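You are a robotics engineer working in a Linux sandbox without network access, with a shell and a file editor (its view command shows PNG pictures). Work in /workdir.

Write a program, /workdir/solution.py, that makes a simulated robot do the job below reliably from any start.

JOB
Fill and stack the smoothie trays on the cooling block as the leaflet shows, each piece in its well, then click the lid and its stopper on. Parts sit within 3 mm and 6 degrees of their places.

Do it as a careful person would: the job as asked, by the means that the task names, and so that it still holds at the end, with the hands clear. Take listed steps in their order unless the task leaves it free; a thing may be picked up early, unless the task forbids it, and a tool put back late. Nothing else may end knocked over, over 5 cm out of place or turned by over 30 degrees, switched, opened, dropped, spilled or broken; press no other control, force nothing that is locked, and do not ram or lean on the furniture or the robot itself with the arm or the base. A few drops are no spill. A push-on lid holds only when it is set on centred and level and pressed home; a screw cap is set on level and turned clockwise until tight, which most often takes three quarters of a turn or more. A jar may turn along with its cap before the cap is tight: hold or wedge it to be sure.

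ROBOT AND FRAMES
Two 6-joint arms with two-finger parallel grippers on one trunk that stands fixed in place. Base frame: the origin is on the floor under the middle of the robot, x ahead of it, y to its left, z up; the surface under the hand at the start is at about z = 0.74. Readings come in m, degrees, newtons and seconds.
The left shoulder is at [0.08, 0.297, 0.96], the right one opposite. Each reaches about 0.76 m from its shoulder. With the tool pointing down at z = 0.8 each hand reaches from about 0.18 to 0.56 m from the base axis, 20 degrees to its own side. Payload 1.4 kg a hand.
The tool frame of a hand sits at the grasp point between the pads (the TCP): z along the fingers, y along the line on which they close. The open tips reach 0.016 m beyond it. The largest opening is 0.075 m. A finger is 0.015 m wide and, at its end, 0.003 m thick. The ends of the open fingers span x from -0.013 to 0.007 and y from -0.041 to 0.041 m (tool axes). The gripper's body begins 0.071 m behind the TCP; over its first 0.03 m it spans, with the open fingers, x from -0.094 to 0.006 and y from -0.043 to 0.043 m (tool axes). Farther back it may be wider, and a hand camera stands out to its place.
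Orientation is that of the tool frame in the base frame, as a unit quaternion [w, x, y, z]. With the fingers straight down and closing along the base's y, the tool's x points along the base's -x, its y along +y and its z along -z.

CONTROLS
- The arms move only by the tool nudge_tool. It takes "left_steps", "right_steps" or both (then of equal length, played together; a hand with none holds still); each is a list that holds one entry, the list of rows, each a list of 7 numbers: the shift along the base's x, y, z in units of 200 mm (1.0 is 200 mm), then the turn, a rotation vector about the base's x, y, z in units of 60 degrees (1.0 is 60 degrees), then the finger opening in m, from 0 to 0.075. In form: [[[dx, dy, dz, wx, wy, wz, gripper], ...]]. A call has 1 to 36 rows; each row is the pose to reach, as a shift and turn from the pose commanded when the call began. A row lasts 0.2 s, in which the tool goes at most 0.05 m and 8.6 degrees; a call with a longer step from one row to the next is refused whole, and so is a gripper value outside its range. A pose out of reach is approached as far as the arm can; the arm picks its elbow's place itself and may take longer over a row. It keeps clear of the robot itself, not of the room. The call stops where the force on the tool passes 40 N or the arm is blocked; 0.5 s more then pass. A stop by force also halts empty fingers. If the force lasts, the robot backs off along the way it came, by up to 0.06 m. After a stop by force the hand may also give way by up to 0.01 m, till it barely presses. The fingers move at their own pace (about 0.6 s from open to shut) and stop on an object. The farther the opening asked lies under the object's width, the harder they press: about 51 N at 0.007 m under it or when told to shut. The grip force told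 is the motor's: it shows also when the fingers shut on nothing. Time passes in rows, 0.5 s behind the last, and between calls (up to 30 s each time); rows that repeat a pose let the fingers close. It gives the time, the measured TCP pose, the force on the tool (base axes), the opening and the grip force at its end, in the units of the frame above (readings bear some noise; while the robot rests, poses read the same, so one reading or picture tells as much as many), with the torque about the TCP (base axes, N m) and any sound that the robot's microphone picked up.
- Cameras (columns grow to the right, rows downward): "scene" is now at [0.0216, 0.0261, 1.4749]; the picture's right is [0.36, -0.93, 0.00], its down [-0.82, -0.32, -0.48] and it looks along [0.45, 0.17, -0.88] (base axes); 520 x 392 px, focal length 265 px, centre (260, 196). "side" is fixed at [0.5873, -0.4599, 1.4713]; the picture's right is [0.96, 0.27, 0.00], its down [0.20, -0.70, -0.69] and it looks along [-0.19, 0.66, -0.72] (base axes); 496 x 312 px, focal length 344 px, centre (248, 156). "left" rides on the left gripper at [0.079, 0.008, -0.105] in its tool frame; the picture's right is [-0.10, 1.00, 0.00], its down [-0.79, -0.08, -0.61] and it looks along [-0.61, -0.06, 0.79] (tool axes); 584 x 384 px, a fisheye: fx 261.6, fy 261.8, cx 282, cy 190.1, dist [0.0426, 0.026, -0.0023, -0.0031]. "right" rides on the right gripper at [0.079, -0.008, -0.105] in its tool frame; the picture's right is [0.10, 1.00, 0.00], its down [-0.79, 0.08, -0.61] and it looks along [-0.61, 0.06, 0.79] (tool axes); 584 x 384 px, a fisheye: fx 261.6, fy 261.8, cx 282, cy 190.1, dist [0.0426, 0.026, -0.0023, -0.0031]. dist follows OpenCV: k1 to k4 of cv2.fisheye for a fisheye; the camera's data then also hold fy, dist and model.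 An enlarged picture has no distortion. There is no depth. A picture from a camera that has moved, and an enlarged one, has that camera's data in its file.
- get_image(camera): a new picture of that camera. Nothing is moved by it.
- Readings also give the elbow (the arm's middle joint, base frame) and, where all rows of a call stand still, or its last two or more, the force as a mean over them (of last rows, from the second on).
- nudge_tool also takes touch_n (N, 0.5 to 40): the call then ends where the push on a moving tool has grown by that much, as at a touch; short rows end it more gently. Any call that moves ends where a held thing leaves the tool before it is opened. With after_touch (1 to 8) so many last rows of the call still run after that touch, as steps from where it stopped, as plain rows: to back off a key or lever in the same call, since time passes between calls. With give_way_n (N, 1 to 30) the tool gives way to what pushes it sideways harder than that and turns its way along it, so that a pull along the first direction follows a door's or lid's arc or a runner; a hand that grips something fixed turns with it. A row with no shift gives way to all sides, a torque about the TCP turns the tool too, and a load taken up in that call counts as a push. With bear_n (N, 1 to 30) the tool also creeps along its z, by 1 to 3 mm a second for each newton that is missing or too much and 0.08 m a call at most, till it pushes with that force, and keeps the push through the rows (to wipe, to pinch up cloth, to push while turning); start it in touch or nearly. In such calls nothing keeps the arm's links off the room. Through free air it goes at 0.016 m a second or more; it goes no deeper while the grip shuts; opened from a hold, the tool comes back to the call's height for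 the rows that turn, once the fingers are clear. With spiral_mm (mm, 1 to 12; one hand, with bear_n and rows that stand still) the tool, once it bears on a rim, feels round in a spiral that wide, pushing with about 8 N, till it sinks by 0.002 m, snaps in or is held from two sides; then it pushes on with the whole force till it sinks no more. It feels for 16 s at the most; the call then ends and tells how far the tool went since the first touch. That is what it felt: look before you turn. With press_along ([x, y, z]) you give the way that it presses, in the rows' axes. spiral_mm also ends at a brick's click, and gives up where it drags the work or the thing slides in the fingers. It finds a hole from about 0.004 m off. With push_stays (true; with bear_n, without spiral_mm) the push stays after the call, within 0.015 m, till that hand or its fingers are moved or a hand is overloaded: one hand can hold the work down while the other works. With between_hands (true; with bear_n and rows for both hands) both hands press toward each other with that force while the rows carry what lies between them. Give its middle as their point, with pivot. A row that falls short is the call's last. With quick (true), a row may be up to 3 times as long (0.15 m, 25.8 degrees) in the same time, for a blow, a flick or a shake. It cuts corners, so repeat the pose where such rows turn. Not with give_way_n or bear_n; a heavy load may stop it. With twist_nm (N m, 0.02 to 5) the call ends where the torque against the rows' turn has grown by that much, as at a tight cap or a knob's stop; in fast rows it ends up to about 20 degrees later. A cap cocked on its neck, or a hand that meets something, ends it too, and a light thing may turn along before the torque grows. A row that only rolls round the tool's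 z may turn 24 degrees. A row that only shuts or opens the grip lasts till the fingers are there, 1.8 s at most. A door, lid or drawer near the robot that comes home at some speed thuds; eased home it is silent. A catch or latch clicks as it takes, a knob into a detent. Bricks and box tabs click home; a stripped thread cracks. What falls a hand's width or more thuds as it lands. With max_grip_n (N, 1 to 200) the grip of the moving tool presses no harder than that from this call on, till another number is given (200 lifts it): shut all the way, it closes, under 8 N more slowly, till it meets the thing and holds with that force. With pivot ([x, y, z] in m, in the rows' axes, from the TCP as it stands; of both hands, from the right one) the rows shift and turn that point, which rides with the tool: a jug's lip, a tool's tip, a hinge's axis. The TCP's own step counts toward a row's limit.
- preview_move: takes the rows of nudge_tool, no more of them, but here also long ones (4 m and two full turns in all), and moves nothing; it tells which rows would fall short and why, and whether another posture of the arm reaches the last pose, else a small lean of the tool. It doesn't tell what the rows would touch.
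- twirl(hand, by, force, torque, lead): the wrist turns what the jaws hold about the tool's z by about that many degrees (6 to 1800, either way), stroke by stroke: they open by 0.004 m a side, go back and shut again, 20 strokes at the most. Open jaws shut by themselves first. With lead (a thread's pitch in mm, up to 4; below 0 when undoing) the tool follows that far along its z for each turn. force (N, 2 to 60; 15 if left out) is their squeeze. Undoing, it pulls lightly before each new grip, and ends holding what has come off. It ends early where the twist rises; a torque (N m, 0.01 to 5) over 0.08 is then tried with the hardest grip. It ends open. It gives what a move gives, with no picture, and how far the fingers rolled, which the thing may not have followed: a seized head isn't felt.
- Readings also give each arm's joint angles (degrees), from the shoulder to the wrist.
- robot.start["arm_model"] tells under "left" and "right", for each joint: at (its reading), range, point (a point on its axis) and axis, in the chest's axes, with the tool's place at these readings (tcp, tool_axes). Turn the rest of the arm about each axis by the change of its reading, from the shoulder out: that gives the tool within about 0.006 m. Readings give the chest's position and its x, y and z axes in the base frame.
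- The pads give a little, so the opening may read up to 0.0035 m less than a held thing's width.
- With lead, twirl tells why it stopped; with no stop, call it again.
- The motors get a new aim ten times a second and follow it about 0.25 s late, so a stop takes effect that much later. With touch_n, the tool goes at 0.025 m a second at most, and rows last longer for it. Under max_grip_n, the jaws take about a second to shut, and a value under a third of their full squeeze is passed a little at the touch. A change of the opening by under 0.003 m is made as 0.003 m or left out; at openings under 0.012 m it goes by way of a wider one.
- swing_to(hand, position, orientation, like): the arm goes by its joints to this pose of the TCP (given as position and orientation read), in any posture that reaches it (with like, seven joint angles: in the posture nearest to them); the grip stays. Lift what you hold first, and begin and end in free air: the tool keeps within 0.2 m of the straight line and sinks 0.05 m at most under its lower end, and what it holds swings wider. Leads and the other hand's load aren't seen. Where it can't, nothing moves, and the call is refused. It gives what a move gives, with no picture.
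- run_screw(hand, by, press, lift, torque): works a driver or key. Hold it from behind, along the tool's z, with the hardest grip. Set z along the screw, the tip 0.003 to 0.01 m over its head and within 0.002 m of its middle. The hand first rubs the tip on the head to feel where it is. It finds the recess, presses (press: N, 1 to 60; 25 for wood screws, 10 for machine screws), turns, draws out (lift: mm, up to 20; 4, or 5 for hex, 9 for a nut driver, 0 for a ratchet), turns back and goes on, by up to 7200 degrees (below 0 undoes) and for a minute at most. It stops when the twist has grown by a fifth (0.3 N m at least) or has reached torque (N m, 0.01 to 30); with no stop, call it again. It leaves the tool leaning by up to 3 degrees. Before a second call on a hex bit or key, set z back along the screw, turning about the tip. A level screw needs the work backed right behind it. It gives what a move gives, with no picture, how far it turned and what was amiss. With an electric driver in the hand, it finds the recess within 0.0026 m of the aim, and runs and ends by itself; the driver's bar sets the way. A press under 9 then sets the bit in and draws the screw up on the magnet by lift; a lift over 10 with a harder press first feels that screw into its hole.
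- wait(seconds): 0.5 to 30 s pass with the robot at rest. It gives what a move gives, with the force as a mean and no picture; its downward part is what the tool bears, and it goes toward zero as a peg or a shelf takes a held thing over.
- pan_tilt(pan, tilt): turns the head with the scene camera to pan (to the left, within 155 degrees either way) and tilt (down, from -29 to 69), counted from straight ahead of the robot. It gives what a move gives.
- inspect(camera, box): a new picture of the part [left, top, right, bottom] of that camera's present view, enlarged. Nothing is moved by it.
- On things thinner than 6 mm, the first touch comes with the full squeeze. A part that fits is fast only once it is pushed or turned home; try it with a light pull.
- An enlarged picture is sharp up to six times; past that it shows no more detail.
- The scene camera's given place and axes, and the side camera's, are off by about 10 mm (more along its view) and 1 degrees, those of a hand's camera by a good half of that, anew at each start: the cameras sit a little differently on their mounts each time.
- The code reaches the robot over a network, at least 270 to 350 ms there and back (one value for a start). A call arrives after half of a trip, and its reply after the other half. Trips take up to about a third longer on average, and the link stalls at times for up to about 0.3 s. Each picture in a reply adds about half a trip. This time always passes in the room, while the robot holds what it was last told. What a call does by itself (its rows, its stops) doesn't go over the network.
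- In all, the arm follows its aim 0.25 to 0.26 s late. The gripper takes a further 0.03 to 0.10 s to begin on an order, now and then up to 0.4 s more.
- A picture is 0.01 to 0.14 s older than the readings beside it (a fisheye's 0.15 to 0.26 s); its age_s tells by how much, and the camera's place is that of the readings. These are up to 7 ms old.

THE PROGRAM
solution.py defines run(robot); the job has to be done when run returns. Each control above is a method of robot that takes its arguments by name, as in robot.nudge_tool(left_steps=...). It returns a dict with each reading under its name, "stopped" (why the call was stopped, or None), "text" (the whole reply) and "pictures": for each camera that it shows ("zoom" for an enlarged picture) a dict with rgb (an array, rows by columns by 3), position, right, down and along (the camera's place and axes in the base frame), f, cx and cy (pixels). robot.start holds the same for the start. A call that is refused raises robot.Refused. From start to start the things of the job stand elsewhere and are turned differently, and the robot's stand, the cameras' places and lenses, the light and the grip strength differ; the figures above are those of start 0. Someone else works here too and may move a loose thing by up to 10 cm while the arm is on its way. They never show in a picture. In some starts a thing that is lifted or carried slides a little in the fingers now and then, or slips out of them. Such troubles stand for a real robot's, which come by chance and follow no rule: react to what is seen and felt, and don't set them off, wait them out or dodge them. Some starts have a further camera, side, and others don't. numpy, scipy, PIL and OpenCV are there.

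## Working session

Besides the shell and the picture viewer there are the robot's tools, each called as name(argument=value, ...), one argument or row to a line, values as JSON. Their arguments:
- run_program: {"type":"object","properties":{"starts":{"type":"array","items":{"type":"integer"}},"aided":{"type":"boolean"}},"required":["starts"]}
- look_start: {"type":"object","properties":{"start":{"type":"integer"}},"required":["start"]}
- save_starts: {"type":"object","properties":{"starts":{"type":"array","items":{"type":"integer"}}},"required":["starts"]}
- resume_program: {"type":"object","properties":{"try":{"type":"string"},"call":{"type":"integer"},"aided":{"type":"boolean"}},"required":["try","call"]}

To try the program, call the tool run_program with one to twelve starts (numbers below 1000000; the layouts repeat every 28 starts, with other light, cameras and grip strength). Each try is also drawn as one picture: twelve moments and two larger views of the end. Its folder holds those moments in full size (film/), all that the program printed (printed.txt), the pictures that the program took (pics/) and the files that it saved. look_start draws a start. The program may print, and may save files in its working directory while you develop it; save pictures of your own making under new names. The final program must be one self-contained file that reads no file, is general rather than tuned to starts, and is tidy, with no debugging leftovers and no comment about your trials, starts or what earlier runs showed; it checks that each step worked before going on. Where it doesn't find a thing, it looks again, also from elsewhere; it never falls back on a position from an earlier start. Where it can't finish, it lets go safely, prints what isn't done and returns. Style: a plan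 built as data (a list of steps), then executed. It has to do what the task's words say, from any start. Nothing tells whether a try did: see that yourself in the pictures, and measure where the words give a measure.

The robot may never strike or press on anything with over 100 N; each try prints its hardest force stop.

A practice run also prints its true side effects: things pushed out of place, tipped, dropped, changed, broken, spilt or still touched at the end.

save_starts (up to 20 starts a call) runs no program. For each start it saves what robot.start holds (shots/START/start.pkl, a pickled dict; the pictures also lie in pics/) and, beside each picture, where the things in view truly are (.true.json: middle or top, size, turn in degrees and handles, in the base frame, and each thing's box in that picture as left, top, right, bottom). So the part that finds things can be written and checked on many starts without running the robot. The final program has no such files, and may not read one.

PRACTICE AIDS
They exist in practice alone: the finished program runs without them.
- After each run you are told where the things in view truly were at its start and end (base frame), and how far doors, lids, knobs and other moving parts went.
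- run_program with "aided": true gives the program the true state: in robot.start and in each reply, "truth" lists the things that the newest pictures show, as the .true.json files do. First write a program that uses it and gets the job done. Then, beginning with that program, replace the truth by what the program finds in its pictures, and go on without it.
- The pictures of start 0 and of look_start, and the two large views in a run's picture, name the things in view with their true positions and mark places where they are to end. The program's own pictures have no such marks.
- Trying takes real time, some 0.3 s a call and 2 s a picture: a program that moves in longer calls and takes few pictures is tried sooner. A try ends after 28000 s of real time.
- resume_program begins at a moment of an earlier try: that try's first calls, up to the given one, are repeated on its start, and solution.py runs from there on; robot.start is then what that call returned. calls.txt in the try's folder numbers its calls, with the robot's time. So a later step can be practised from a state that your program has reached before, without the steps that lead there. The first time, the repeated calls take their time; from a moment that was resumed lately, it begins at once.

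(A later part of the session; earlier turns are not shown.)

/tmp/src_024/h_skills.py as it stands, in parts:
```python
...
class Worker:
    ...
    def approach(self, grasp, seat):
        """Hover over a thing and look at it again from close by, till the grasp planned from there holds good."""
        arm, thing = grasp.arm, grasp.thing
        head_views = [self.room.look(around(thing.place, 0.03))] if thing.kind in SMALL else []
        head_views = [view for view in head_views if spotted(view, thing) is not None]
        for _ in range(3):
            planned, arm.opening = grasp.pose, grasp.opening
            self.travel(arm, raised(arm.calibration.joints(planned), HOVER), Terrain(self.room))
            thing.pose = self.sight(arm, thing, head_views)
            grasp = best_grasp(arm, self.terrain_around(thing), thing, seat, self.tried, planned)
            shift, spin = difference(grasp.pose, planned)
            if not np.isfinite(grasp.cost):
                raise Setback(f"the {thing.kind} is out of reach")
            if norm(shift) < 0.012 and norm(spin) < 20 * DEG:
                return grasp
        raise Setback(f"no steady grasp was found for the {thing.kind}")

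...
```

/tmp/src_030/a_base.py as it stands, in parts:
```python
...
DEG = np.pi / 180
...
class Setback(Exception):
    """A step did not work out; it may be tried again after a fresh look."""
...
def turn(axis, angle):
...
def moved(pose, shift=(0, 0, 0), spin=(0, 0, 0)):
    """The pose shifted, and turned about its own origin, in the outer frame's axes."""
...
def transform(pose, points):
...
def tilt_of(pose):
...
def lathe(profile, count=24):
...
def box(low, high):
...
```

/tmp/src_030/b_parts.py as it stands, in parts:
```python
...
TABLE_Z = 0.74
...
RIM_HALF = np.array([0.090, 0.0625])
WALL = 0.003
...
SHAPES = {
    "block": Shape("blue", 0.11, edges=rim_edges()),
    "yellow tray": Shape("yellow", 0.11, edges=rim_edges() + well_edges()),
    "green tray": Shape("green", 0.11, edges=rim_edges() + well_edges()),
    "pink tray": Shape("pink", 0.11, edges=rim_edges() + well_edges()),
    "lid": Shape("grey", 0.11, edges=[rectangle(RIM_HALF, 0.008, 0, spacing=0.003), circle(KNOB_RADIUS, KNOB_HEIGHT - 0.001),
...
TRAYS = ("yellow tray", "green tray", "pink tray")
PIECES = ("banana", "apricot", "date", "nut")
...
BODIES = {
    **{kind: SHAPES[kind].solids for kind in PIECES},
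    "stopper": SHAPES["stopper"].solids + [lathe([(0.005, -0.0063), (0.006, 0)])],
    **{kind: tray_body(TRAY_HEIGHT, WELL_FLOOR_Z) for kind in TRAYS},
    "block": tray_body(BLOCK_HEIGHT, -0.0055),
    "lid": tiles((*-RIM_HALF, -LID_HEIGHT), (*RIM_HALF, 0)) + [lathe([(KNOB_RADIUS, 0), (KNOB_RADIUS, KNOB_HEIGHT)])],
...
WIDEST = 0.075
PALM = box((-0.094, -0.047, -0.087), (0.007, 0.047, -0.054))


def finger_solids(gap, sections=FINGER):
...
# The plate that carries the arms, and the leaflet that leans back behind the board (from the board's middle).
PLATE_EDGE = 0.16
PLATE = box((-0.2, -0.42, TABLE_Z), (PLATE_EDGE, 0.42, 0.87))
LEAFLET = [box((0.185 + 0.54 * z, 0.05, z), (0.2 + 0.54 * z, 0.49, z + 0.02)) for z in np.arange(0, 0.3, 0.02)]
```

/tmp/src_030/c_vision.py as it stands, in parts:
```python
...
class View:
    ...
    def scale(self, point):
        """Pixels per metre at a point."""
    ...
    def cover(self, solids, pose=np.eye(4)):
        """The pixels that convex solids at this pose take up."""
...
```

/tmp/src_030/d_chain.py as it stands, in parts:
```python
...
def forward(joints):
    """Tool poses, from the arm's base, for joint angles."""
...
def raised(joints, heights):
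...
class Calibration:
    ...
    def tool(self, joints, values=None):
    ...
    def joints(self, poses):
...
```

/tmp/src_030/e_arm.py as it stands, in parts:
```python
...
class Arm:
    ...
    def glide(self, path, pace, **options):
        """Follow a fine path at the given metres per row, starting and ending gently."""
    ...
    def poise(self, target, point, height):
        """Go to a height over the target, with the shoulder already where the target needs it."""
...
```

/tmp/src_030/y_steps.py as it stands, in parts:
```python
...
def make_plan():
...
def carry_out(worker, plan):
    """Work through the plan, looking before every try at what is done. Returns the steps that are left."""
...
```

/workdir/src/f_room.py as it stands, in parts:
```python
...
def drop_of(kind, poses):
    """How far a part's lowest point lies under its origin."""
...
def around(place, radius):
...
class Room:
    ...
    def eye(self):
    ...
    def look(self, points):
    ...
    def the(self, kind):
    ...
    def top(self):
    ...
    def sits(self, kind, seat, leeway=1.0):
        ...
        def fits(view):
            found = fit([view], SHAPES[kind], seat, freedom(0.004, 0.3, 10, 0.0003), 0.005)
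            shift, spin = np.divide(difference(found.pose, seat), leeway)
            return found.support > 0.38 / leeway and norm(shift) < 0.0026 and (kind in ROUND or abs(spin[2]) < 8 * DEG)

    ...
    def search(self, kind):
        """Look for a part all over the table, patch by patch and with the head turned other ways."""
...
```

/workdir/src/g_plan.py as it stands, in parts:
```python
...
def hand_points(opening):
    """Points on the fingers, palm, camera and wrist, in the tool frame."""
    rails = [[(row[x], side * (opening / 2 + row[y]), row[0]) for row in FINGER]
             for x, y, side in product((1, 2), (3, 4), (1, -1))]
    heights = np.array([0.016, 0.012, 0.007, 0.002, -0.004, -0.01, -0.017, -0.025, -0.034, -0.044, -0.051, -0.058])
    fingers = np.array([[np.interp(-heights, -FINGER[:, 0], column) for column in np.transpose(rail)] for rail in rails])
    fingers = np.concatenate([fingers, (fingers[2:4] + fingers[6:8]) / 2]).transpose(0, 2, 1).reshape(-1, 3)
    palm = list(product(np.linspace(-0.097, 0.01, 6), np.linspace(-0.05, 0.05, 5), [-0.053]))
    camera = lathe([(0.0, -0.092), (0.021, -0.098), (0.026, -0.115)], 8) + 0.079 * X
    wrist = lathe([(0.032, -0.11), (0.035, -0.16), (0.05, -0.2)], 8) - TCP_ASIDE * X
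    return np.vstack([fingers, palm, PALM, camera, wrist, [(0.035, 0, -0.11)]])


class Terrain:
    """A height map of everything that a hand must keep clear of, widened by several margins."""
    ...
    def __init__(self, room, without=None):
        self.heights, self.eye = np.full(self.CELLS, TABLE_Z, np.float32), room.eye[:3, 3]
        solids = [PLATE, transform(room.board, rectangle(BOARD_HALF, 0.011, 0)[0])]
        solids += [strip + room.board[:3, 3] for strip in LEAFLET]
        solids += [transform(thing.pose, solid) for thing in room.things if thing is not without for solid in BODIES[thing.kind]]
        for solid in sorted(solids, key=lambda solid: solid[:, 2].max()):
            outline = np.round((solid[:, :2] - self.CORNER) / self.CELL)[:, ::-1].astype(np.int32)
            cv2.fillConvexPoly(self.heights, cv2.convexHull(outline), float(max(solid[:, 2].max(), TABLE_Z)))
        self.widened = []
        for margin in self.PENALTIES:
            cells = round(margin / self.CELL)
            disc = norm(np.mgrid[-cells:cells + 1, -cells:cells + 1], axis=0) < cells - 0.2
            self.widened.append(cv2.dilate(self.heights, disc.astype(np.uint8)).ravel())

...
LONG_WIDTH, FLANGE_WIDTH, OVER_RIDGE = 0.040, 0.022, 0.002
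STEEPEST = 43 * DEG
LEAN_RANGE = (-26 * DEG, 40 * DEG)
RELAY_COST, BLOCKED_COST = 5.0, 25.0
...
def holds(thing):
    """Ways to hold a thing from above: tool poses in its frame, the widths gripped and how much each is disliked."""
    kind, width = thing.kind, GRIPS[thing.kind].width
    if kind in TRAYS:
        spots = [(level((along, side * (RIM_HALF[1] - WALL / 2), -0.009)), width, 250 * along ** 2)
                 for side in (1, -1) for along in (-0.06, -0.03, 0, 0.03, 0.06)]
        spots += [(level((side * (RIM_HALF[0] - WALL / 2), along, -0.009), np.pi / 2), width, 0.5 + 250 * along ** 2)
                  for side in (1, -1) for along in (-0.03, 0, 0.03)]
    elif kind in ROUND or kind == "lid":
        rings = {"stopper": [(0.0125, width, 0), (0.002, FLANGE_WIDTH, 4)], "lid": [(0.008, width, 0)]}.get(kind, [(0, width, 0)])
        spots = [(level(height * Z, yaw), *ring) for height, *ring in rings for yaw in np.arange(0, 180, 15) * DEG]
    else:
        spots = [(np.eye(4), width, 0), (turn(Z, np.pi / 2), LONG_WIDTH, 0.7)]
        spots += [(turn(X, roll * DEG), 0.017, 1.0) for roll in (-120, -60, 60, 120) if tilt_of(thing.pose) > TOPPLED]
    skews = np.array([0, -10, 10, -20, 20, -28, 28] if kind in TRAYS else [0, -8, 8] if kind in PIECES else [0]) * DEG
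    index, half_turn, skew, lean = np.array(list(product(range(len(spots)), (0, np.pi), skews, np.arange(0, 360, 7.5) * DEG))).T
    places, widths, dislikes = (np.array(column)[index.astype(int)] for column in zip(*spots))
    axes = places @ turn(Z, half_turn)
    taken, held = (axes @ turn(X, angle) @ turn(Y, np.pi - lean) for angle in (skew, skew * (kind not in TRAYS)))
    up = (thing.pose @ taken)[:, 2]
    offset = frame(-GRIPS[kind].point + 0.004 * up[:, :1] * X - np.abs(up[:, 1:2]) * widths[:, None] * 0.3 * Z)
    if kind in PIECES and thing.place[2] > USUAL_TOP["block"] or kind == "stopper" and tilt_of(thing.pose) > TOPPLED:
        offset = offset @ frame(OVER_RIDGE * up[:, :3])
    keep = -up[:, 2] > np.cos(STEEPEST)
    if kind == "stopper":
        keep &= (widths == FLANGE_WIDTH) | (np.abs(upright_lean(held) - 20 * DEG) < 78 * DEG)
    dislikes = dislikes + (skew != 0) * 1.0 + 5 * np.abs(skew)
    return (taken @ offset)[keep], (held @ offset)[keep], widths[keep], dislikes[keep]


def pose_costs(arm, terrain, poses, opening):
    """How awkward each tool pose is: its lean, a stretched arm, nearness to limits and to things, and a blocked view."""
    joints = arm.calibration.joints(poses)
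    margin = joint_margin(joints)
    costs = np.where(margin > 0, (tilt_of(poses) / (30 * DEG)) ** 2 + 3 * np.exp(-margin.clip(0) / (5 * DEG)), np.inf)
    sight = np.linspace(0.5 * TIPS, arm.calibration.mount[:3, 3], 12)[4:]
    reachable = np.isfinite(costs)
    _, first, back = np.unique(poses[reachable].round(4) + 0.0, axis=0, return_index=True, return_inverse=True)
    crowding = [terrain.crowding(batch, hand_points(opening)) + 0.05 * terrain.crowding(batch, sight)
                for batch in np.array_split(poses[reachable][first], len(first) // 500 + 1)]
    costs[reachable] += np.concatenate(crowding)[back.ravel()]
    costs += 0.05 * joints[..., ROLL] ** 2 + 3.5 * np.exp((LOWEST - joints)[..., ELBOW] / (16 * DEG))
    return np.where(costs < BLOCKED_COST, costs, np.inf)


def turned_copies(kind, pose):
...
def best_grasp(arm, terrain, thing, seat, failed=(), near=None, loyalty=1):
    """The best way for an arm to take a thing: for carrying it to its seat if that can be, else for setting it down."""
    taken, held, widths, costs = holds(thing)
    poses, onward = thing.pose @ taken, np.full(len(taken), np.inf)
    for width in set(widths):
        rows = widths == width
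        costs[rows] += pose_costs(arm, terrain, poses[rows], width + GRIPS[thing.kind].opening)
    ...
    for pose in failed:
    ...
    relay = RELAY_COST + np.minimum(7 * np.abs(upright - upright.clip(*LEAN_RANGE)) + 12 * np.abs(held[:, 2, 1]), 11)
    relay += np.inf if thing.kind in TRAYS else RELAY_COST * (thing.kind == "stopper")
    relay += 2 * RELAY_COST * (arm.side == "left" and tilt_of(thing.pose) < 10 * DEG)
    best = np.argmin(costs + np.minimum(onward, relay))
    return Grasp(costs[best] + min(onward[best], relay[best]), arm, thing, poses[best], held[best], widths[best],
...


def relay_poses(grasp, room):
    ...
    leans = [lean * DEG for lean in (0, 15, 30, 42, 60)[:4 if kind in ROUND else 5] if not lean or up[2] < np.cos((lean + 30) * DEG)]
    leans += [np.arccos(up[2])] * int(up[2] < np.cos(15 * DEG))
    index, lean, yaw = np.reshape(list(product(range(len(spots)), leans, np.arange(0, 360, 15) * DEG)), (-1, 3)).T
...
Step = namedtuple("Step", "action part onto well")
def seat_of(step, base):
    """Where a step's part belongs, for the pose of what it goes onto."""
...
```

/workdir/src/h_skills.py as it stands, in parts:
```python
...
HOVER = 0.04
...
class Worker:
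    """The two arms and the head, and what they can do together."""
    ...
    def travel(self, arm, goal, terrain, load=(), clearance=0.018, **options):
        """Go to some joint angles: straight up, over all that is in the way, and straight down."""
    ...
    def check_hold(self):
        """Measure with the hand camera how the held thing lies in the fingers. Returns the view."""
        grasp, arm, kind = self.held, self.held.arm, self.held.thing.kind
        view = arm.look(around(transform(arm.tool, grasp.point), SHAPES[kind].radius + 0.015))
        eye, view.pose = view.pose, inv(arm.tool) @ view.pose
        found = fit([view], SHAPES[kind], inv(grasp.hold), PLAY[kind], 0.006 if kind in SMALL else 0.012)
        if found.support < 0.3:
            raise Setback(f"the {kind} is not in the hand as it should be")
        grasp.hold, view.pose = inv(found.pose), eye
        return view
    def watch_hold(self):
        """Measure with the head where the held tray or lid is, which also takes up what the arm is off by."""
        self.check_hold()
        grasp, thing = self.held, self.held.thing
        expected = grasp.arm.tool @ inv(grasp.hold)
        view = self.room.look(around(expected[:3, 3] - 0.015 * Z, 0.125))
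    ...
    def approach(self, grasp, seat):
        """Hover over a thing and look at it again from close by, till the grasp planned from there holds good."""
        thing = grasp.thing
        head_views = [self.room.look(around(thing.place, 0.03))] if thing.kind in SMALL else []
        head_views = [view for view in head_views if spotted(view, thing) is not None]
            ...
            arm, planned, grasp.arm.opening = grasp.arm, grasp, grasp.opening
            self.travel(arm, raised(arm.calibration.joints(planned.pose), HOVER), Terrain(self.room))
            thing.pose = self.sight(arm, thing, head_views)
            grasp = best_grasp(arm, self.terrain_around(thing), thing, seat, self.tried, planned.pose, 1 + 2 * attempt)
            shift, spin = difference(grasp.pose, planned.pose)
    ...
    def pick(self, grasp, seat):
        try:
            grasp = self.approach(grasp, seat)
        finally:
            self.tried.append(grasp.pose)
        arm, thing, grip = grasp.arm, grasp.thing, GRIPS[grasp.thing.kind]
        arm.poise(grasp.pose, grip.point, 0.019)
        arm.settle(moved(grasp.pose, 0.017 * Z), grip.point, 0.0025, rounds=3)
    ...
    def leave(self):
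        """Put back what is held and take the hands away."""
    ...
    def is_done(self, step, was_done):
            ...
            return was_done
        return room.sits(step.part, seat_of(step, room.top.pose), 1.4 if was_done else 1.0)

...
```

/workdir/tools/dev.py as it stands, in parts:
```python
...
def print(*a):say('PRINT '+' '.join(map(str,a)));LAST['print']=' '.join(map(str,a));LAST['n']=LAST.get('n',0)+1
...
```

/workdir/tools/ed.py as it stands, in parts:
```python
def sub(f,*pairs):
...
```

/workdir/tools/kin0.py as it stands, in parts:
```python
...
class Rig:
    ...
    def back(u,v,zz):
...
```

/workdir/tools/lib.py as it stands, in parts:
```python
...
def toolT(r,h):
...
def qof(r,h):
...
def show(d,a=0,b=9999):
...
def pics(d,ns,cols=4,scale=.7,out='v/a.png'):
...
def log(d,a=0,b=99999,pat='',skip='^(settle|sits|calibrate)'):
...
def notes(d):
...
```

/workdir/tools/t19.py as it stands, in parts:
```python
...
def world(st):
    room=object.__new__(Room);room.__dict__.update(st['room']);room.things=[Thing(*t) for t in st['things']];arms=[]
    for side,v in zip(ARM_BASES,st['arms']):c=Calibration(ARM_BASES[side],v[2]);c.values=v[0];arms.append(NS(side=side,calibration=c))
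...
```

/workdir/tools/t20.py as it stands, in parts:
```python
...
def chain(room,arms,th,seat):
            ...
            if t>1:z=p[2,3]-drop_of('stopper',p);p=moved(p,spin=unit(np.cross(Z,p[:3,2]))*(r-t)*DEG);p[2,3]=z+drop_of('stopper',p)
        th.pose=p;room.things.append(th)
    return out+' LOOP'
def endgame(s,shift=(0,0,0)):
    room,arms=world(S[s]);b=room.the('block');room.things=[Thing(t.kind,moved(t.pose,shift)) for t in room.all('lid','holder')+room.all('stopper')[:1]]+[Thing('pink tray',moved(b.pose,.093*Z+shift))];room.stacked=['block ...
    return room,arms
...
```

```bash
cd /workdir; tools/r <<'E'
from ed import *
sub('g_plan.py',
'STEEPEST = 43 * DEG','STEEP, STEEPEST = 43 * DEG, 54 * DEG',
'''    dislikes = dislikes + (skew != 0) * 1.0 + 5 * np.abs(skew)
''','''    dislikes = dislikes + (skew != 0) * 1.0 + 5 * np.abs(skew) + 5 * (-up[:, 2] < np.cos(STEEP))
''',
'''    relay += np.inf if thing.kind in TRAYS else RELAY_COST * (thing.kind == "stopper")
    relay += 2 * RELAY_COST * (arm.side == "left" and tilt_of(thing.pose) < 10 * DEG)
''','''    passed_on = arm.side == "left" or any(norm(place - thing.place) < 0.03 for place, _ in terrain.relays)
    relay += np.inf if thing.kind in TRAYS else 2 * RELAY_COST * (passed_on and tilt_of(thing.pose) < 10 * DEG)
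''',
'''        self.heights, self.eye = np.full(self.CELLS, TABLE_Z, np.float32), room.eye[:3, 3]
''','''        self.heights, self.eye, self.relays = np.full(self.CELLS, TABLE_Z, np.float32), room.eye[:3, 3], room.relays
''',
'''    leans += [np.arccos(up[2])] * int(up[2] < np.cos(15 * DEG))''','''    leans += [np.arccos(up[2])] if up[2] < np.cos(15 * DEG) else []''')
E
sed -i 's/half_righted/relays/g' src/*.py tools/dev.py tools/t20.py
sed -i "s/room.things=\[Thing(\*t) for t in st\['things'\]\];arms/room.relays=st['room'].get('relays',st['room'].get('half_righted',[]));&/" tools/t19.py
sed -i "s/        th.pose=p;room.things.append(th)/&;room.relays.append((p[:3,3],Z))/" tools/t20.py
tools/r tools/t20.py | cut -c1-200 | sed 's/w38 //g; s/w14 //g; s/t0 //g'
cat > /tmp/a.py <<'E'
from t20 import *
for s,at in ((119,(.687,-.107)),(119,(.38,0)),(11,(.43,-.03)),(24,(.5,-.2))):
  for t in (40,109):
   for yaw in range(0,360,60):
    room,arms=endgame(s);lid=room.the('lid');lid.pose=seat_of(Step('close','lid','',None),room.top.pose);room.stacked.append('lid');th=room.the('stopper')
    p=turn(Z,yaw*DEG)@turn(Y,t*DEG);th.pose=moved(p,[*at,(.74 if at[0]>.68 else .75)+drop_of('stopper',p)])
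    import re
    print(s,at,yaw,re.sub(r'\(.*?\)','',chain(room,arms,th,seat_of(Step('plug','stopper','',None),lid.pose))))
E
tools/r /tmp/a.py | sed 's/w14 //g'
```

```text
1  L c3 l0 seat l0 |  R c6 l30>(0.37,-0.00,16) c1; L c1 l8 seat l8
2  R c14 l38>(0.43,-0.08,17) c4; L c4 l0 seat l0 |  R c8 l38>(0.38,-0.02,16) c2; L c1 l8 seat l8
4  R c13 l38>(0.44,-0.10,17) c5; L c8 l8 seat l8 |  R c7 l30>(0.39,-0.04,16) c2; L c2 l15 seat l15
5  R c15 l53>(0.43,-0.02,17) c4; L c2 l0 seat l0 |  R c8 l38>(0.38,-0.00,16) c2; L c1 l15 seat l15
7  R c14 l38>(0.43,-0.03,17) c3; L c4 l0 seat l0 |  R c8 l38>(0.38,-0.00,16) c2; L c2 l15 seat l15
10  R c6 l0>(0.34,-0.06,17) c2; L c1 l0 seat l0 |  R c5 l0>(0.36,-0.02,16) c1; L c1 l7 seat l8
11  R c16 l53>(0.48,-0.08,17) c7; L c12 l22 seat l22 |  R c12 l38>(0.43,-0.03,16) c3; L c2 l15 seat l15
13  R c15 l38>(0.42,-0.05,17) c3; L c6 l8 seat l8 |  R c6 l30>(0.38,-0.00,16) c1; L c2 l15 seat l15
18  R c7 l0>(0.38,-0.09,17) c2; L c2 l0 seat l0 |  R c6 l15>(0.36,-0.03,16) c1; L c1 l8 seat l8
21  R c10 l8>(0.38,-0.06,17) c2; L c2 l0 seat l0 |  R c6 l23>(0.36,-0.02,16) c1; L c1 l8 seat l8
23  R c11 l7>(0.38,-0.06,17) c2; L c2 l0 seat l0 |  R c6 l15>(0.36,-0.02,16) c1; L c1 l8 seat l8
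24  R c7 l0>(0.38,-0.11,17) c3; L c2 l0 seat l0 |  R c7 l38>(0.36,-0.04,16) c2; L c1 l8 seat l8
26  R c7 l0>(0.35,-0.06,17) c2; L c1 l0 seat l0 |  R c5 l0>(0.36,-0.02,16) c1; L c1 l8 seat l8
119  R c14 l38>(0.44,-0.04,17) c3; L c4 l8 seat l8 |  R c8 l38>(0.39,-0.00,16) c2; L c2 l15 seat l15
4  R c12 l38>(0.44,-0.12,17) c6; L c13 l23 seat l23 |  R c7 l30>(0.39,-0.06,16) c2; L c3 l23 seat l23
24  R c6 l0>(0.38,-0.16,17) c6; R c5 l8 seat l8 |  R c6 l30 seat l30
10  R c5 l0>(0.37,-0.15,17) c5; L c4 l8 seat l8 |  R c3 l15 seat l15
119 (0.687, -0.107) 0  R t40 c14 l42> c14; L t40 c2 l26 seat l15
119 (0.687, -0.107) 60  R t40 c13 l43> c14; L t40 c2 l26 seat l15
119 (0.687, -0.107) 120  L t40 cinf l40 FAIL
119 (0.687, -0.107) 180  R t40 c8 l40> c0; L t0 c2 l15 seat l15
119 (0.687, -0.107) 240  R t40 c14 l49> c0; L t0 c2 l15 seat l15
119 (0.687, -0.107) 300  R t40 c10 l39> c14; L t40 c3 l19 seat l23
119 (0.687, -0.107) 0  R t109 w22 c23 l42> c18; L t109 c11 l34> c5; L t40 c3 l19 seat l23
119 (0.687, -0.107) 60  L t109 cinf l49 FAIL
119 (0.687, -0.107) 120  L t109 cinf l49 FAIL
119 (0.687, -0.107) 180  R t109 w22 c17 l42> c6; R t40 c5 l10> c2; L t0 c2 l15 seat l15
119 (0.687, -0.107) 240  L t109 cinf l49 FAIL
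119 (0.687, -0.107) 300  L t109 cinf l49 FAIL
119 (0.38, 0) 0  L t40 c4 l23 seat l23
119 (0.38, 0) 60  L t40 c2 l26 seat l15
119 (0.38, 0) 120  L t40 c2 l25 seat l15
119 (0.38, 0) 180  L t40 c2 l25 seat l15
119 (0.38, 0) 240  L t40 c3 l19 seat l23
119 (0.38, 0) 300  R t40 c5 l10> c2; L t0 c2 l15 seat l15
119 (0.38, 0) 0  R t109 c13 l12> c8; L t40 c2 l26 seat l15
119 (0.38, 0) 60  L t109 c11 l34> c5; L t40 c3 l19 seat l23
119 (0.38, 0) 120  R t109 c12 l27> c6; L t40 c2 l26 seat l15
119 (0.38, 0) 180  L t109 w22 c16 l42> c5; L t40 c3 l26 seat l15
119 (0.38, 0) 240  L t109 c12 l27> c6; L t40 c5 l23 seat l23
119 (0.38, 0) 300  R t109 c11 l34> c5; L t40 c2 l26 seat l15
11 (0.43, -0.03) 0  R t40 c6 l11> c3; L t0 c2 l15 seat l15
11 (0.43, -0.03) 60  L t40 c3 l35 seat l15
11 (0.43, -0.03) 120  L t40 c2 l25 seat l15
11 (0.43, -0.03) 180  L t40 c2 l31 seat l15
11 (0.43, -0.03) 240  L t40 c4 l28 seat l23
11 (0.43, -0.03) 300  R t40 c5 l10> c3; L t0 c2 l15 seat l15
11 (0.43, -0.03) 0  R t109 w22 c18 l15> c19; R t109 w22 c18 l15> c19; R t109 w22 c18 l15> c19; R t109 w22 c18 l15> c19; R t109 w22 c18 l15> c19; LOOP
11 (0.43, -0.03) 60  L t109 w22 c17 l24> c18; L t109 w22 c16 l30> c19; L t109 w22 c16 l30> c19; L t109 w22 c16 l30> c19; L t109 w22 c16 l30> c19; LOOP
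11 (0.43, -0.03) 120  R t109 c13 l19> c8; L t40 c3 l23 seat l23
11 (0.43, -0.03) 180  R t109 w22 c16 l42> c7; L t40 c2 l25 seat l15
11 (0.43, -0.03) 240  R t109 w22 c16 l42> c7; L t40 c2 l25 seat l15
11 (0.43, -0.03) 300  R t109 c11 l34> c6; L t40 c3 l23 seat l23
24 (0.5, -0.2) 0  R t40 c6 l5> c3; L t0 c1 l8 seat l8
24 (0.5, -0.2) 60  R t40 c6 l10> c2; L t0 c1 l8 seat l8
24 (0.5, -0.2) 120  L t40 c3 l39 seat l8
24 (0.5, -0.2) 180  L t40 c4 l35 seat l15
24 (0.5, -0.2) 240  R t40 c5 l18> c2; L t0 c1 l8 seat l8
24 (0.5, -0.2) 300  R t40 c5 l10> c2; L t0 c1 l8 seat l8
24 (0.5, -0.2) 0  R t109 w22 c18 l15> c17; L t109 c16 l12> c9; R t40 c5 l3> c2; L t0 c1 l8 seat l8
24 (0.5, -0.2) 60  R t109 w22 c17 l19> c18; L t109 c12 l27> c6; R t40 c5 l2> c2; L t0 c1 l8 seat l8
24 (0.5, -0.2) 120  R t109 c11 l34> c6; L t40 c2 l35 seat l8
24 (0.5, -0.2) 180  R t109 w22 c16 l42> c7; R t40 c5 l3> c2; L t0 c1 l8 seat l8
24 (0.5, -0.2) 240  R t109 w22 c16 l42> c7; R t40 c5 l3> c2; L t0 c1 l8 seat l8
24 (0.5, -0.2) 300  R t109 c13 l19> c8; L t40 c2 l35 seat l8
```

```bash
cd /workdir; tools/r <<'E'
from ed import *
sub('h_skills.py',
'''        if found.support < 0.3:
            raise Setback(f"the {kind} is not in the hand''','''        if found.support < 0.3:
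            grasp.direct = False
            raise Setback(f"the {kind} is not in the hand''',
'''        self.check_hold()
        grasp.arm.poise(goal @ grasp.hold, grasp.point, 0.012)
''','''        with suppress(Setback):
            self.check_hold()
        grasp.arm.poise(goal @ grasp.hold, grasp.point, 0.012)
''')
from lib import *
d='030_start119'
log(d,903,925,skip='^(sits|calib|settle)');show(d,916,919)
C,N=notes(d)
for n in range(900,926):
    t=[t for t in C[n][2].get('truth') or [] if t['name'].startswith('pink')]
    if t:print(n,t[0]['centre'],t[0]['yaw'],end='; ')
print()
ns=[n for n,k in N if 'out of reach' in k.get('msg','')];print(ns)
log(d,ns[0]-6,ns[0]+2);show(d,ns[0]-2,ns[0]);print(C[ns[0]][2]['text'][:500])
E
```

```text
905 lowered h 7.0 miss 2.2 off [-1.2 -1.2 4.8 0.0 -0.2 0.0]
906 sight pink sup 0.53 d [-0.2 0.8 1.3 -0.0 -0.1 -0.0]
907 check_hold apricot sup 0.42 d [-0.5 0.0 -0.1 -0.3 5.8 -1.1]
912 lowered h 5.0 miss 1.0 off [0.1 -0.9 4.3 -0.0 0.4 0.3]
913 sight pink sup 0.49 d [-0.1 -0.3 0.7 0.1 0.1 0.1]
914 check_hold apricot sup 0.41 d [-0.5 0.1 -0.0 0.5 4.8 -0.8]
918 lowered h 5.7 miss 0.7 off [0.0 0.6 4.9 0.3 0.8 0.5]
916 l 6 d -2.1 -1.2 -16.4 | p 506.6 180.8 859.7 | q -17.0 32.2 92.2 30.5 11.3 -21.8 | F 3 -0 3 | g 29.4 5.5  
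917 l 5 d 2.3 -2.3 5.9 | p 506.6 180.8 859.9 | q -16.9 32.2 92.2 30.5 11.2 -21.7 | F -1 0 -1 | g 29.4 6.4  
918 l 5 d 0.4 0.5 0.4 | p 506.7 180.7 860.0 | q -16.9 32.2 92.1 30.5 11.1 -21.7 | F 0 0 -0 | g 29.4 6.3  
   # settle 3 calls miss 0.7/0.9 off [0.0 0.6 -0.8 0.3 0.8 0.5]
   # lowered h 5.7 miss 0.7 off [0.0 0.6 4.9 0.3 0.8 0.5]
919 l 4 d -1.0 3.0 -4.0 | p 506.9 182.2 860.0 | q -16.9 32.2 92.1 30.5 11.5 -21.7 | F 1 0 -0 | g 41.6 0.1  
900 [0.531, 0.239, 0.845] -83.0; 901 [0.531, 0.239, 0.845] -83.0; 902 [0.531, 0.239, 0.845] -83.0; 903 [0.531, 0.239, 0.845] -83.0; 904 [0.531, 0.239, 0.845] -83.0; 905 [0.531, 0.239, 0.845] -83.0; 906 [0.531, 0.239, 0.845] -83.0; 907 [0.531, 0.239, 0.845] -83.0; 908 [0.531, 0.239, 0.845] -83.0; 909 [0.531, 0.239, 0.845] -83.0; 910 [0.531, 0.239, 0.845] -83.0; 911 [0.531, 0.239, 0.845] -83.0; 912 [0.531, 0.239, 0.845] -83.0; 913 [0.531, 0.239, 0.845] -83.0; 914 [0.531, 0.239, 0.845] -83.0; 915 [0.531, 0.239, 0.845] -83.0; 916 [0.531, 0.239, 0.845] -83.0; 917 [0.531, 0.239, 0.845] -83.0; 918 [0.531, 0.239, 0.845] -83.0; 919 [0.531, 0.235, 0.845] -83.0; 920 [0.531, 0.235, 0.845] -83.0; 921 [0.531, 0.235, 0.845] -83.0; 922 [0.531, 0.235, 0.845] -83.0; 923 [0.531, 0.235, 0.845] -83.0; 924 [0.531, 0.235, 0.845] -83.0; 925 [0.531, 0.235, 0.845] -83.0; 
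[372, 389, 406, 423, 441, 459]
368 survey b/y/g ban3 apr3 dat2 nut2 sto2 gre1 pin1 lid1 hol1
368 === nut in the green tray (long 2)
368 choose right nut at [325.3 -142.4 753.0] yaw 125 tilt 0.0 cost 8.6 w 0.02 lean 8 direct False
371 resting nut sup 0.78 [326.0 -143.6 749.1] yaw -59 tilt 73.6 floors [0.740 0.750]
372 PRINT nut in the green tray (long 2): the right arm did not get there: out of reach
370 r 24 d 297.3 408.4 -175.0 | p 320.5 -136.0 808.2 | q 22.9 13.1 134.1 21.2 2.1 80.8 | F 2 -1 2 | g 31.9 0.1  
371 inspect right
   # resting nut sup 0.78 [326.0 -143.6 749.1] yaw -59 tilt 73.6 floors [0.740 0.750]
372 r 21 d -7.6 -1.9 -0.1 | p 313.3 -129.0 814.5 | q 37.5 1.7 153.8 -15.4 -10.2 13.9 | F 1 -1 2 | g 50.8 0.1  
   # PRINT nut in the green tray (long 2): the right arm did not get there: out of reach
time_s: 724.8
left_position: [-0.0247, 0.5331, 0.978]
left_orientation: [0.004, 0.819, -0.573, 0.006]
left_contact_force: [-0.1, 2.4, 1.5]
left_torque: [0.01, -0.03, 0.03]
left_finger_gap: 0.0307
left_finger_force: 0.0
left_joint angles: [-110.0, 5.0, 0.0, 99.9, 75.8, 90.0, 0.0]
left_elbow: [0.0449, 0.34, 1.223]
right_position: [0.3133, -0.129, 0.8145]
right_orientation: [0.342, -0.162, 0.923, 0.072]
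right_contact_force: [1.4, -0.6, 2.0]
right_torque: [0.01, 0.09, -0.01]
right_finger_gap: 0.0508
```

```bash
cd /workdir; tools/r <<'E'
from t19 import *
d='030_start119'
C,N=notes(d);print(C[372][2]['text'][700:])
for n in (372,389,406,423,441,459):print(qof(C[n][2],'right'),C[n][2]['right_position'])
log(d,884,905,skip='^(sits|calib|settle)')
st=[k for n,k in N if n==918 and 'state' in k][0];room,arms=world(st['state']);a=arms[0];tool=a.calibration.tool(st['state']['arms'][0][5]);top=room.top.pose
L=inv(top)@tool;print(L.round(3));P=transform(L,hand_points(.0416));P=P[P[:,2]<.002];print((RIM_HALF-WALL-abs(P[:,:2])).min(0)*1e3)
pics(d,[913,914],2,.8)
E
```

```text
7: the arm would meet the robot's body; short by 0.008 m and 1.0 degrees)
right joints allow a turn about the tool's z of: [0.0, -140.0]
chest position: [-0.0001, 0.0, 0.96]
chest axes: [[1.0, 0.0, 0.0], [0.0, 1.0, 0.0], [0.0, 0.0, 1.0]]
head pan, tilt: [18.0, 57.9]
[ 37.5   1.7 153.8 -15.4 -10.2  13.9] [0.3133, -0.129, 0.8145]
[ 37.2   2.1 154.7 -16.4  -8.8  13.8] [0.309, -0.1297, 0.8103]
[ 37.    2.4 154.5 -16.1  -8.8  13.7] [0.3092, -0.1313, 0.8086]
[ 37.4   2.5 154.8 -17.   -9.   14.1] [0.3091, -0.1294, 0.8088]
[ 37.3   2.5 154.5 -16.3  -9.1  14. ] [0.3093, -0.13, 0.809]
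[ 39.4   2.3 154.2 -17.1 -10.6  13.4] [0.3103, -0.1214, 0.8136]
890 survey b/y/g/p ban1 apr2 dat2 sto1 pin1 lid1 hol1
890 === apricot in the pink tray (round 1)
890 choose left apricot at [385.8 -29.3 758.0] yaw 176 tilt 0.0 cost 1.5 w 0.031 lean 15 direct True
893 resting apricot sup 0.57 [386.6 -29.3 759.0] yaw 176 tilt 0.1 floors [0.750]
893 approach left apricot at [386.6 -29.3 759.0] yaw 176 tilt 0.1 cost 1.5 w 0.031 lean 15 direct True
897 shut gap 29.4 force 5.9
899 check_hold apricot sup 0.75 d [0.2 -0.2 -0.1 1.1 0.3 1.1]
900 carried to [521.3 183.9 841.8] yaw -128 tilt 0.1 lean 15
901 sight pink sup 0.60 d [-0.5 -0.9 -0.6 -0.1 0.1 -0.2]
902 check_hold apricot sup 0.74 d [-0.0 0.1 -0.1 -0.2 0.1 2.8]
905 lowered h 7.0 miss 2.2 off [-1.2 -1.2 4.8 0.0 -0.2 0.0]
[[-0.04  1.    0.04 -0.05]
 [ 0.9   0.05 -0.42  0.03]
 [-0.43  0.02 -0.9  -0.01]
 [ 0.    0.    0.    1.  ]]
[ 6.21 15.98]
```

View /workdir/v/a.png

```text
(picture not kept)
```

```bash
cd /workdir; tools/r <<'E'
from t19 import *
import re
for d in sorted(glob.glob('runs/0[123]*')):
    try:C,N=notes(d[5:])
    except Exception:continue
    for n,c in enumerate(C):
        t=c[2].get('text','')
        if 'out of reach' in t:
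            h='left' if 'left_steps' in c[1] else 'right';T=toolT(c[2],h);P=transform(T,hand_points(c[2][h+'_finger_gap']));dist=np.hypot((P[:,0]-.16).clip(0),(P[:,2]-.87).clip(0));i=dist.argmin()
            print(d[5:],n,h,qof(c[2],h),'d',round(dist[i]*1e3),P[i].round(3),hand_points(.05)[i].round(3),re.search(r'\(row.*?\)|: the arm.*?\)',t).group(0)[-70:])
E
```

```text
013_start8 57 left [-26.7 -12.7 138.7 -85.3  -3.6  -0.1] d 279 [0.27 0.16 1.13] [-0.01 -0.04 -0.2 ] (row 7: joint 4 at its end (1 is at the shoulder)
024_start10 5 right [30.3 14.4 77.6 86.9  0.1 29.3] d 199 [ 0.3  -0.09  1.01] [0.01 0.03 0.02] (row 3: joint 4 at its end (1 is at the shoulder)
024_start10 567 left [-75.2  42.6  80.9  53.3   5.8 101.8] d 5 [ 0.13 -0.08  0.88] [-0.1  -0.05 -0.05] the arm would meet the robot's body; short by 0.022 m and 1.0 degrees)
024_start10 627 left [-75.3  42.8  80.9  53.5   6.  101.8] d 4 [ 0.13 -0.08  0.87] [-0.1  -0.05 -0.05] the arm would meet the robot's body; short by 0.021 m and 1.0 degrees)
024_start13 5 right [-31.2   5.8  86.6  87.   -0.7 -30.4] d 178 [ 0.26 -0.41  1.01] [0.01 0.03 0.02] (row 3: joint 4 at its end (1 is at the shoulder)
024_start2 5 right [-31.6   5.8  86.9  86.9  -1.  -30.8] d 176 [ 0.26 -0.42  1.01] [0.01 0.03 0.02] (row 3: joint 4 at its end (1 is at the shoulder)
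024_start23 538 left [-67.   39.3  89.6  35.8  22.6 -59.5] d 0 [ 0.15 -0.1   0.86] [ 0.08  0.   -0.09] the arm would meet the robot's body; short by 0.007 m and 1.0 degrees)
024_start23 680 left [-72.7  33.8  96.   35.3  12.9 100.4] d 0 [ 0.16 -0.07  0.87] [-0.1  -0.05 -0.05] the arm would meet the robot's body; short by 0.024 m and 1.0 degrees)
024_start23 694 left [-69.7  39.5  94.3  35.5   4.6 101.4] d 2 [ 0.16 -0.07  0.84] [-0.1  -0.05 -0.05] the arm would meet the robot's body; short by 0.004 m and 2.0 degrees)
024_start26 5 right [40.4  9.1 83.6 87.1 -0.1 39.4] d 166 [ 0.25 -0.06  1.01] [0.01 0.03 0.02] (row 3: joint 4 at its end (1 is at the shoulder)
024_start5 3 left [-24.2   5.1  87.8  87.   -0.8 -23.8] d 184 [0.28 0.22 1.01] [0.01 0.03 0.02] (row 2: joint 4 at its end (1 is at the shoulder)
024_start7 3 left [-22.4   2.4  90.5  87.2  -0.9 -22.2] d 180 [0.27 0.23 1.01] [0.01 0.03 0.02] (row 2: joint 4 at its end (1 is at the shoulder)
024_start7 5 right [41.5 11.3 81.  86.2  0.8 40.4] d 169 [ 0.25 -0.12  1.01] [ 0.01 -0.03  0.02] (row 3: joint 4 at its end (1 is at the shoulder)
026_start2 5 right [-31.6   5.8  86.9  86.9  -1.  -30.8] d 176 [ 0.26 -0.42  1.01] [0.01 0.03 0.02] (row 3: joint 4 at its end (1 is at the shoulder)
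028_start10 5 right [30.2 14.4 77.7 86.9  0.1 29.3] d 198 [ 0.3  -0.09  1.01] [0.01 0.03 0.02] (row 3: joint 4 at its end (1 is at the shoulder)
028_start26 5 right [40.4  9.1 83.8 86.9 -0.1 39.4] d 166 [ 0.25 -0.06  1.01] [0.01 0.03 0.02] (row 3: joint 4 at its end (1 is at the shoulder)
028_start5 3 left [-24.2   5.1  87.8  87.   -0.8 -23.8] d 184 [0.28 0.22 1.01] [0.01 0.03 0.02] (row 2: joint 4 at its end (1 is at the shoulder)
028_start7 3 left [-22.4   2.4  90.6  87.1  -0.9 -22.2] d 180 [0.27 0.23 1.01] [0.01 0.03 0.02] (row 2: joint 4 at its end (1 is at the shoulder)
028_start7 5 right [41.5 11.3 81.  86.2  0.8 40.4] d 169 [ 0.25 -0.12  1.01] [ 0.01 -0.03  0.02] (row 3: joint 4 at its end (1 is at the shoulder)
029_start14 5 right [29.7 13.7 78.7 86.8  0.8 28.9] d 196 [ 0.3  -0.17  1.01] [ 0.01 -0.03  0.02] (row 3: joint 4 at its end (1 is at the shoulder)
030_start119 372 right [ 37.5   1.7 153.8 -15.4 -10.2  13.9] d 7 [ 0.17 -0.16  0.84] [ 0.1   0.02 -0.12] the arm would meet the robot's body; short by 0.008 m and 1.0 degrees)
030_start119 389 right [ 37.2   2.1 154.7 -16.4  -8.8  13.8] d 4 [ 0.16 -0.17  0.84] [ 0.1   0.02 -0.12] the arm would meet the robot's body; short by 0.013 m and 6.0 degrees)
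030_start119 406 right [ 37.    2.4 154.5 -16.1  -8.8  13.7] d 4 [ 0.16 -0.17  0.83] [ 0.1   0.02 -0.12] the arm would meet the robot's body; short by 0.014 m and 7.0 degrees)
030_start119 423 right [ 37.4   2.5 154.8 -17.   -9.   14.1] d 4 [ 0.16 -0.17  0.83] [ 0.1   0.02 -0.12] the arm would meet the robot's body; short by 0.014 m and 6.0 degrees)
030_start119 424 right [ 37.3   1.8 154.8 -16.9  -9.   14.1] d 5 [ 0.17 -0.17  0.83] [ 0.1   0.02 -0.12] the arm would meet the robot's body; short by 0.006 m and 0.0 degrees)
030_start119 425 right [ 37.3   1.8 154.9 -16.9  -9.   14.1] d 5 [ 0.17 -0.17  0.83] [ 0.1   0.02 -0.12] the arm would meet the robot's body; short by 0.011 m and 0.0 degrees)
030_start119 441 right [ 37.3   2.5 154.5 -16.3  -9.1  14. ] d 4 [ 0.16 -0.17  0.83] [ 0.1   0.02 -0.12] the arm would meet the robot's body; short by 0.009 m and 3.0 degrees)
030_start119 442 right [ 37.3   2.1 154.5 -16.2  -9.1  14. ] d 5 [ 0.17 -0.17  0.84] [ 0.1   0.02 -0.12] the arm would meet the robot's body; short by 0.005 m and 0.0 degrees)
030_start119 443 right [ 37.3   2.1 154.5 -16.2  -9.1  14.1] d 5 [ 0.17 -0.17  0.84] [ 0.1   0.02 -0.12] the arm would meet the robot's body; short by 0.011 m and 0.0 degrees)
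030_start119 459 right [ 39.4   2.3 154.2 -17.1 -10.6  13.4] d 5 [ 0.17 -0.16  0.83] [ 0.1   0.02 -0.12] the arm would meet the robot's body; short by 0.009 m and 1.0 degrees)
```

```bash
cd /workdir; tools/r <<'E'
from ed import *
sub('b_parts.py','''PLATE_EDGE = 0.16
PLATE = box((-0.2, -0.42, TABLE_Z), (PLATE_EDGE, 0.42, 0.87))''','''PLATE_EDGE, PLATE_TOP = 0.16, 0.87
PLATE = box((-0.2, -0.42, TABLE_Z), (PLATE_EDGE, 0.42, PLATE_TOP))''')
sub('g_plan.py','''    costs[reachable] += np.concatenate(crowding)[back.ravel()]
''','''    costs[reachable] += np.concatenate(crowding)[back.ravel()]
    as_read = transform(arm.calibration.base @ forward(joints[reachable]), np.vstack([PALM, HAND_CAMERA]))
    off_plate = (as_read[..., ::2] - [PLATE_EDGE, PLATE_TOP]).max(-1).min(-1)
    costs[reachable] += BLOCKED_COST * ((0.024 - off_plate).clip(0) / 0.016) ** 2
''','''    camera = lathe([(0.0, -0.092), (0.021, -0.098), (0.026, -0.115)], 8) + 0.079 * X
''','','PALM, camera, wrist','PALM, HAND_CAMERA, wrist')
sub('b_parts.py','''PALM = box((-0.094, -0.047, -0.087), (0.007, 0.047, -0.054))
''','''PALM = box((-0.094, -0.047, -0.087), (0.007, 0.047, -0.054))
HAND_CAMERA = lathe([(0.0, -0.092), (0.021, -0.098), (0.026, -0.115)], 8) + 0.079 * X
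''')
sub('h_skills.py','''        try:
            grasp = self.approach(grasp, seat)
        finally:
            self.tried.append(grasp.pose)
''','''        grasp = self.approach(grasp, seat)
''','''        thing = grasp.thing
        head_views''','''        thing, failed = grasp.thing, self.tried
        head_views''',
'''            self.travel(arm, raised(arm.calibration.joints(planned.pose), HOVER), Terrain(self.room))
''','''            self.tried = [*failed, planned.pose]
            self.travel(arm, raised(arm.calibration.joints(planned.pose), HOVER), Terrain(self.room))
''','thing, seat, self.tried, planned.pose','thing, seat, failed, planned.pose',
'''        view = arm.look(around(transform(arm.tool, grasp.point), SHAPES[kind].radius + 0.015))
''','''        place, top = transform(arm.tool, grasp.point), self.room.top
        view = arm.look(around(place, SHAPES[kind].radius + 0.015))
        if kind in PIECES:
            walls = [transform(top.pose, solid) for solid in BODIES[top.kind] if solid[:, 2].max() == 0]
            view.hidden |= view.cover([wall + 0.0015 * Z for wall in walls if view.scale(wall.mean(0)) > view.scale(place)])
''')
from t19 import *
for d in ('030_start119','030_start4','028_start5','028_start10'):
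  C,N=notes(d);F=[]
  for n,k in N:
    if k.get('who')=='survey':
        s=[t for t in k['state']['things'] if t[0]=='stopper']
        if len(s)>1:F.append([n,s[0][2],s[1][2],*s[0][1][:2,3],*s[1][1][:2,3]])
  print(d,len(F),np.array(F)[[0,-1]] if F else '',k.get('state',{}).get('room',{}).get('board',np.eye(4))[:2,3])
E
tools/r tools/lint.py
```

```text
030_start119 29 [[  27.      0.94    0.36    0.67   -0.11    0.7    -0.33]
 [1145.      0.88    0.38    0.69   -0.11    0.78   -0.23]] [0. 0.]
030_start4 0  [0. 0.]
028_start5 0  [0. 0.]
028_start10 14 [[ 876.      0.85    0.39    0.5    -0.18    0.67   -0.43]
 [1275.      0.97    0.39    0.45    0.19    0.67   -0.43]] [0. 0.]
undefined top self
unused {'SIDE'}
```

```bash
cd /workdir; cat tools/t17.py | head -40; tools/r tools/t17.py 030 | tail -50
```

```text
"""per placement: own estimate at release vs head measurement, in tool-horizontal axes (toward camera, across)"""
from lib import *
A=[]
for d in [d[5:] for r in sys.argv[1:] for d in sorted(glob.glob(f'runs/{r}_*'))]:
    C,N=notes(d);cur=None
    for n,k in N:
        m=k.get('msg','')
        if m.startswith('approach'):kind=m.split()[2]
        if k.get('who')=='settle':calls_=k['calls']
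        if m.startswith('lowered h') and kind in PIECES and k['state']['held'][6]:
            h=k['state']['held'];T=k['goal']@h[4];to=unit(T[:3,:3]@[.6,0,-.8]*[1,1,0]);B=np.array([to,np.cross(Z,to),Z]);off=np.array(m.split('[')[1][:-1].split(),float)
            if n+1<len(C) and 'left_position' in C[n+1][2]:
                i=max(i for i in range(n+1) if 'left_position' in C[i][2]);cur=dict(n=n,B=B,off=B@off[:3],tilt=norm(off[3:5]),open=B@dif(toolT(C[n+1][2],h[0])@frame(TIPS),toolT(C[i][2],h[0])@frame(TIPS))[:3],goal=k['goal'],re=h[2][2,3]>.77,lean=tilt_of(T)/DEG,skew=np.arcsin(T[2,1])/DEG,calls=calls_,w=h[5])
        if k.get('who')=='sits' and cur and norm(k['seat'][:3,3]-cur['goal'][:3,3])<.012:
            e=cur['B']@dif(k['pose'],k['seat'])[:3];r=(e-cur['off'])[:2];A.append((kind,cur['re'],[*e[:2],*cur['off'],*cur['open'],*r,*(r-cur['open'][:2]),cur['calls']]))
            if norm(e)>2.2:print(d[4:],cur['n'],kind,'re' if cur['re'] else '',f"w {cur['w']} lean {cur['lean']:.0f} skew {cur['skew']:.0f} tilt {cur['tilt']:.1f} calls {cur['calls']} off",cur['off'].round(1),'open',cur['open'].round(1),'final',e[:2].round(1))
            cur=None
print('final(2) off(3) open(3) resid(2) resid-open(2) calls')
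for k in PIECES:
    v=[a[2] for a in A if a[0]==k and not a[1]];print(k,len(v),np.mean(v,0).round(1),'\n        ',np.std(v,0).round(1))
start119 359 nut  w 0.02 lean 2 skew 2 tilt 0.7 calls 0 off [-0.1 -0.2  3.6] open [ 1.3 -0.5 -0.2] final [-1. -2.]
start119 635 banana  w 0.031 lean 23 skew -0 tilt 0.2 calls 2 off [0.1 0.4 2.3] open [0.4 1.  0.1] final [2.4 0.7]
start119 740 date  w 0.02 lean 1 skew 1 tilt 0.3 calls 6 off [-0.5 -0.8  2.8] open [ 0.4 -0.1  0.2] final [-0.8 -2.8]
start119 918 apricot  w 0.031 lean 26 skew 1 tilt 0.9 calls 3 off [-0.1 -0.6  4.9] open [-0.5 -1.6  0. ] final [-0.8 -3. ]
start4 151 date  w 0.04 lean 13 skew -1 tilt 0.9 calls 0 off [0.  0.5 2.9] open [ 0.5 -0.3 -0.2] final [ 2.2 -0.1]
final(2) off(3) open(3) resid(2) resid-open(2) calls
banana 12 [ 0.2  0.3  0.1  0.1  2.9  0.   0.7 -0.   0.1  0.1  0.1 -0.5  2.3] 
         [1.  0.8 0.4 0.5 0.7 0.4 0.5 0.1 0.9 0.4 1.  0.6 2.4]
apricot 6 [-0.1 -0.4  0.1  0.2  4.1  0.2 -0.2 -0.1 -0.2 -0.5 -0.4 -0.4  1.2] 
         [0.9 1.4 0.2 0.4 1.  0.4 0.7 0.2 0.9 1.  0.9 0.8 1.1]
date 8 [ 0.3 -0.3 -0.3 -0.2  2.8  0.1  0.1  0.1  0.6 -0.2  0.5 -0.2  2.4] 
         [1.  1.2 0.3 0.5 0.6 0.4 0.3 0.1 0.7 0.9 0.7 0.9 2.2]
nut 4 [ 0.3  0.1 -0.2  0.4  3.1  0.3 -0.1 -0.   0.4 -0.2  0.2 -0.2  0.8] 
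         [0.9 1.3 0.3 0.3 0.7 0.6 0.5 0.1 1.  1.  1.6 1.  1.3]
```

```bash
cd /workdir; sed -i 's/norm(shift) < 0.0026 and/norm(shift) < 0.0021 and/; ' src/f_room.py; sed -i 's/1.4 if was_done else 1.0/1.5 if was_done else 1.0/' src/h_skills.py
cat > tools/x5.py <<'E'

def experiment(robot):
    rel=Worker.release;once=[]
    def release(w):
        g=w.held
        if g.thing.kind=='stopper' and not g.direct and not once:
            once.append(1);a=g.arm;rel(w);a.opening=0.;p=a.tool
            a.glide([a.calibration.joints(moved(p,(0,-.025,0))),a.calibration.joints(moved(p,(0,-.025,-.016))),a.calibration.joints(moved(p,(0,.012,-.016))),a.calibration.joints(moved(p,(0,.012,.02)))],.005);return
        rel(w)
    Worker.release=release
    w=Worker(robot);left=carry_out(w,[s for s in make_plan() if s.action!='fill']);w.leave();print('left',len(left))
E
tools/r tools/lint.py; tools/r tools/build.py tools/rec.py tools/dev.py tools/x5.py
```

```text
undefined top self
unused {'SIDE'}
```

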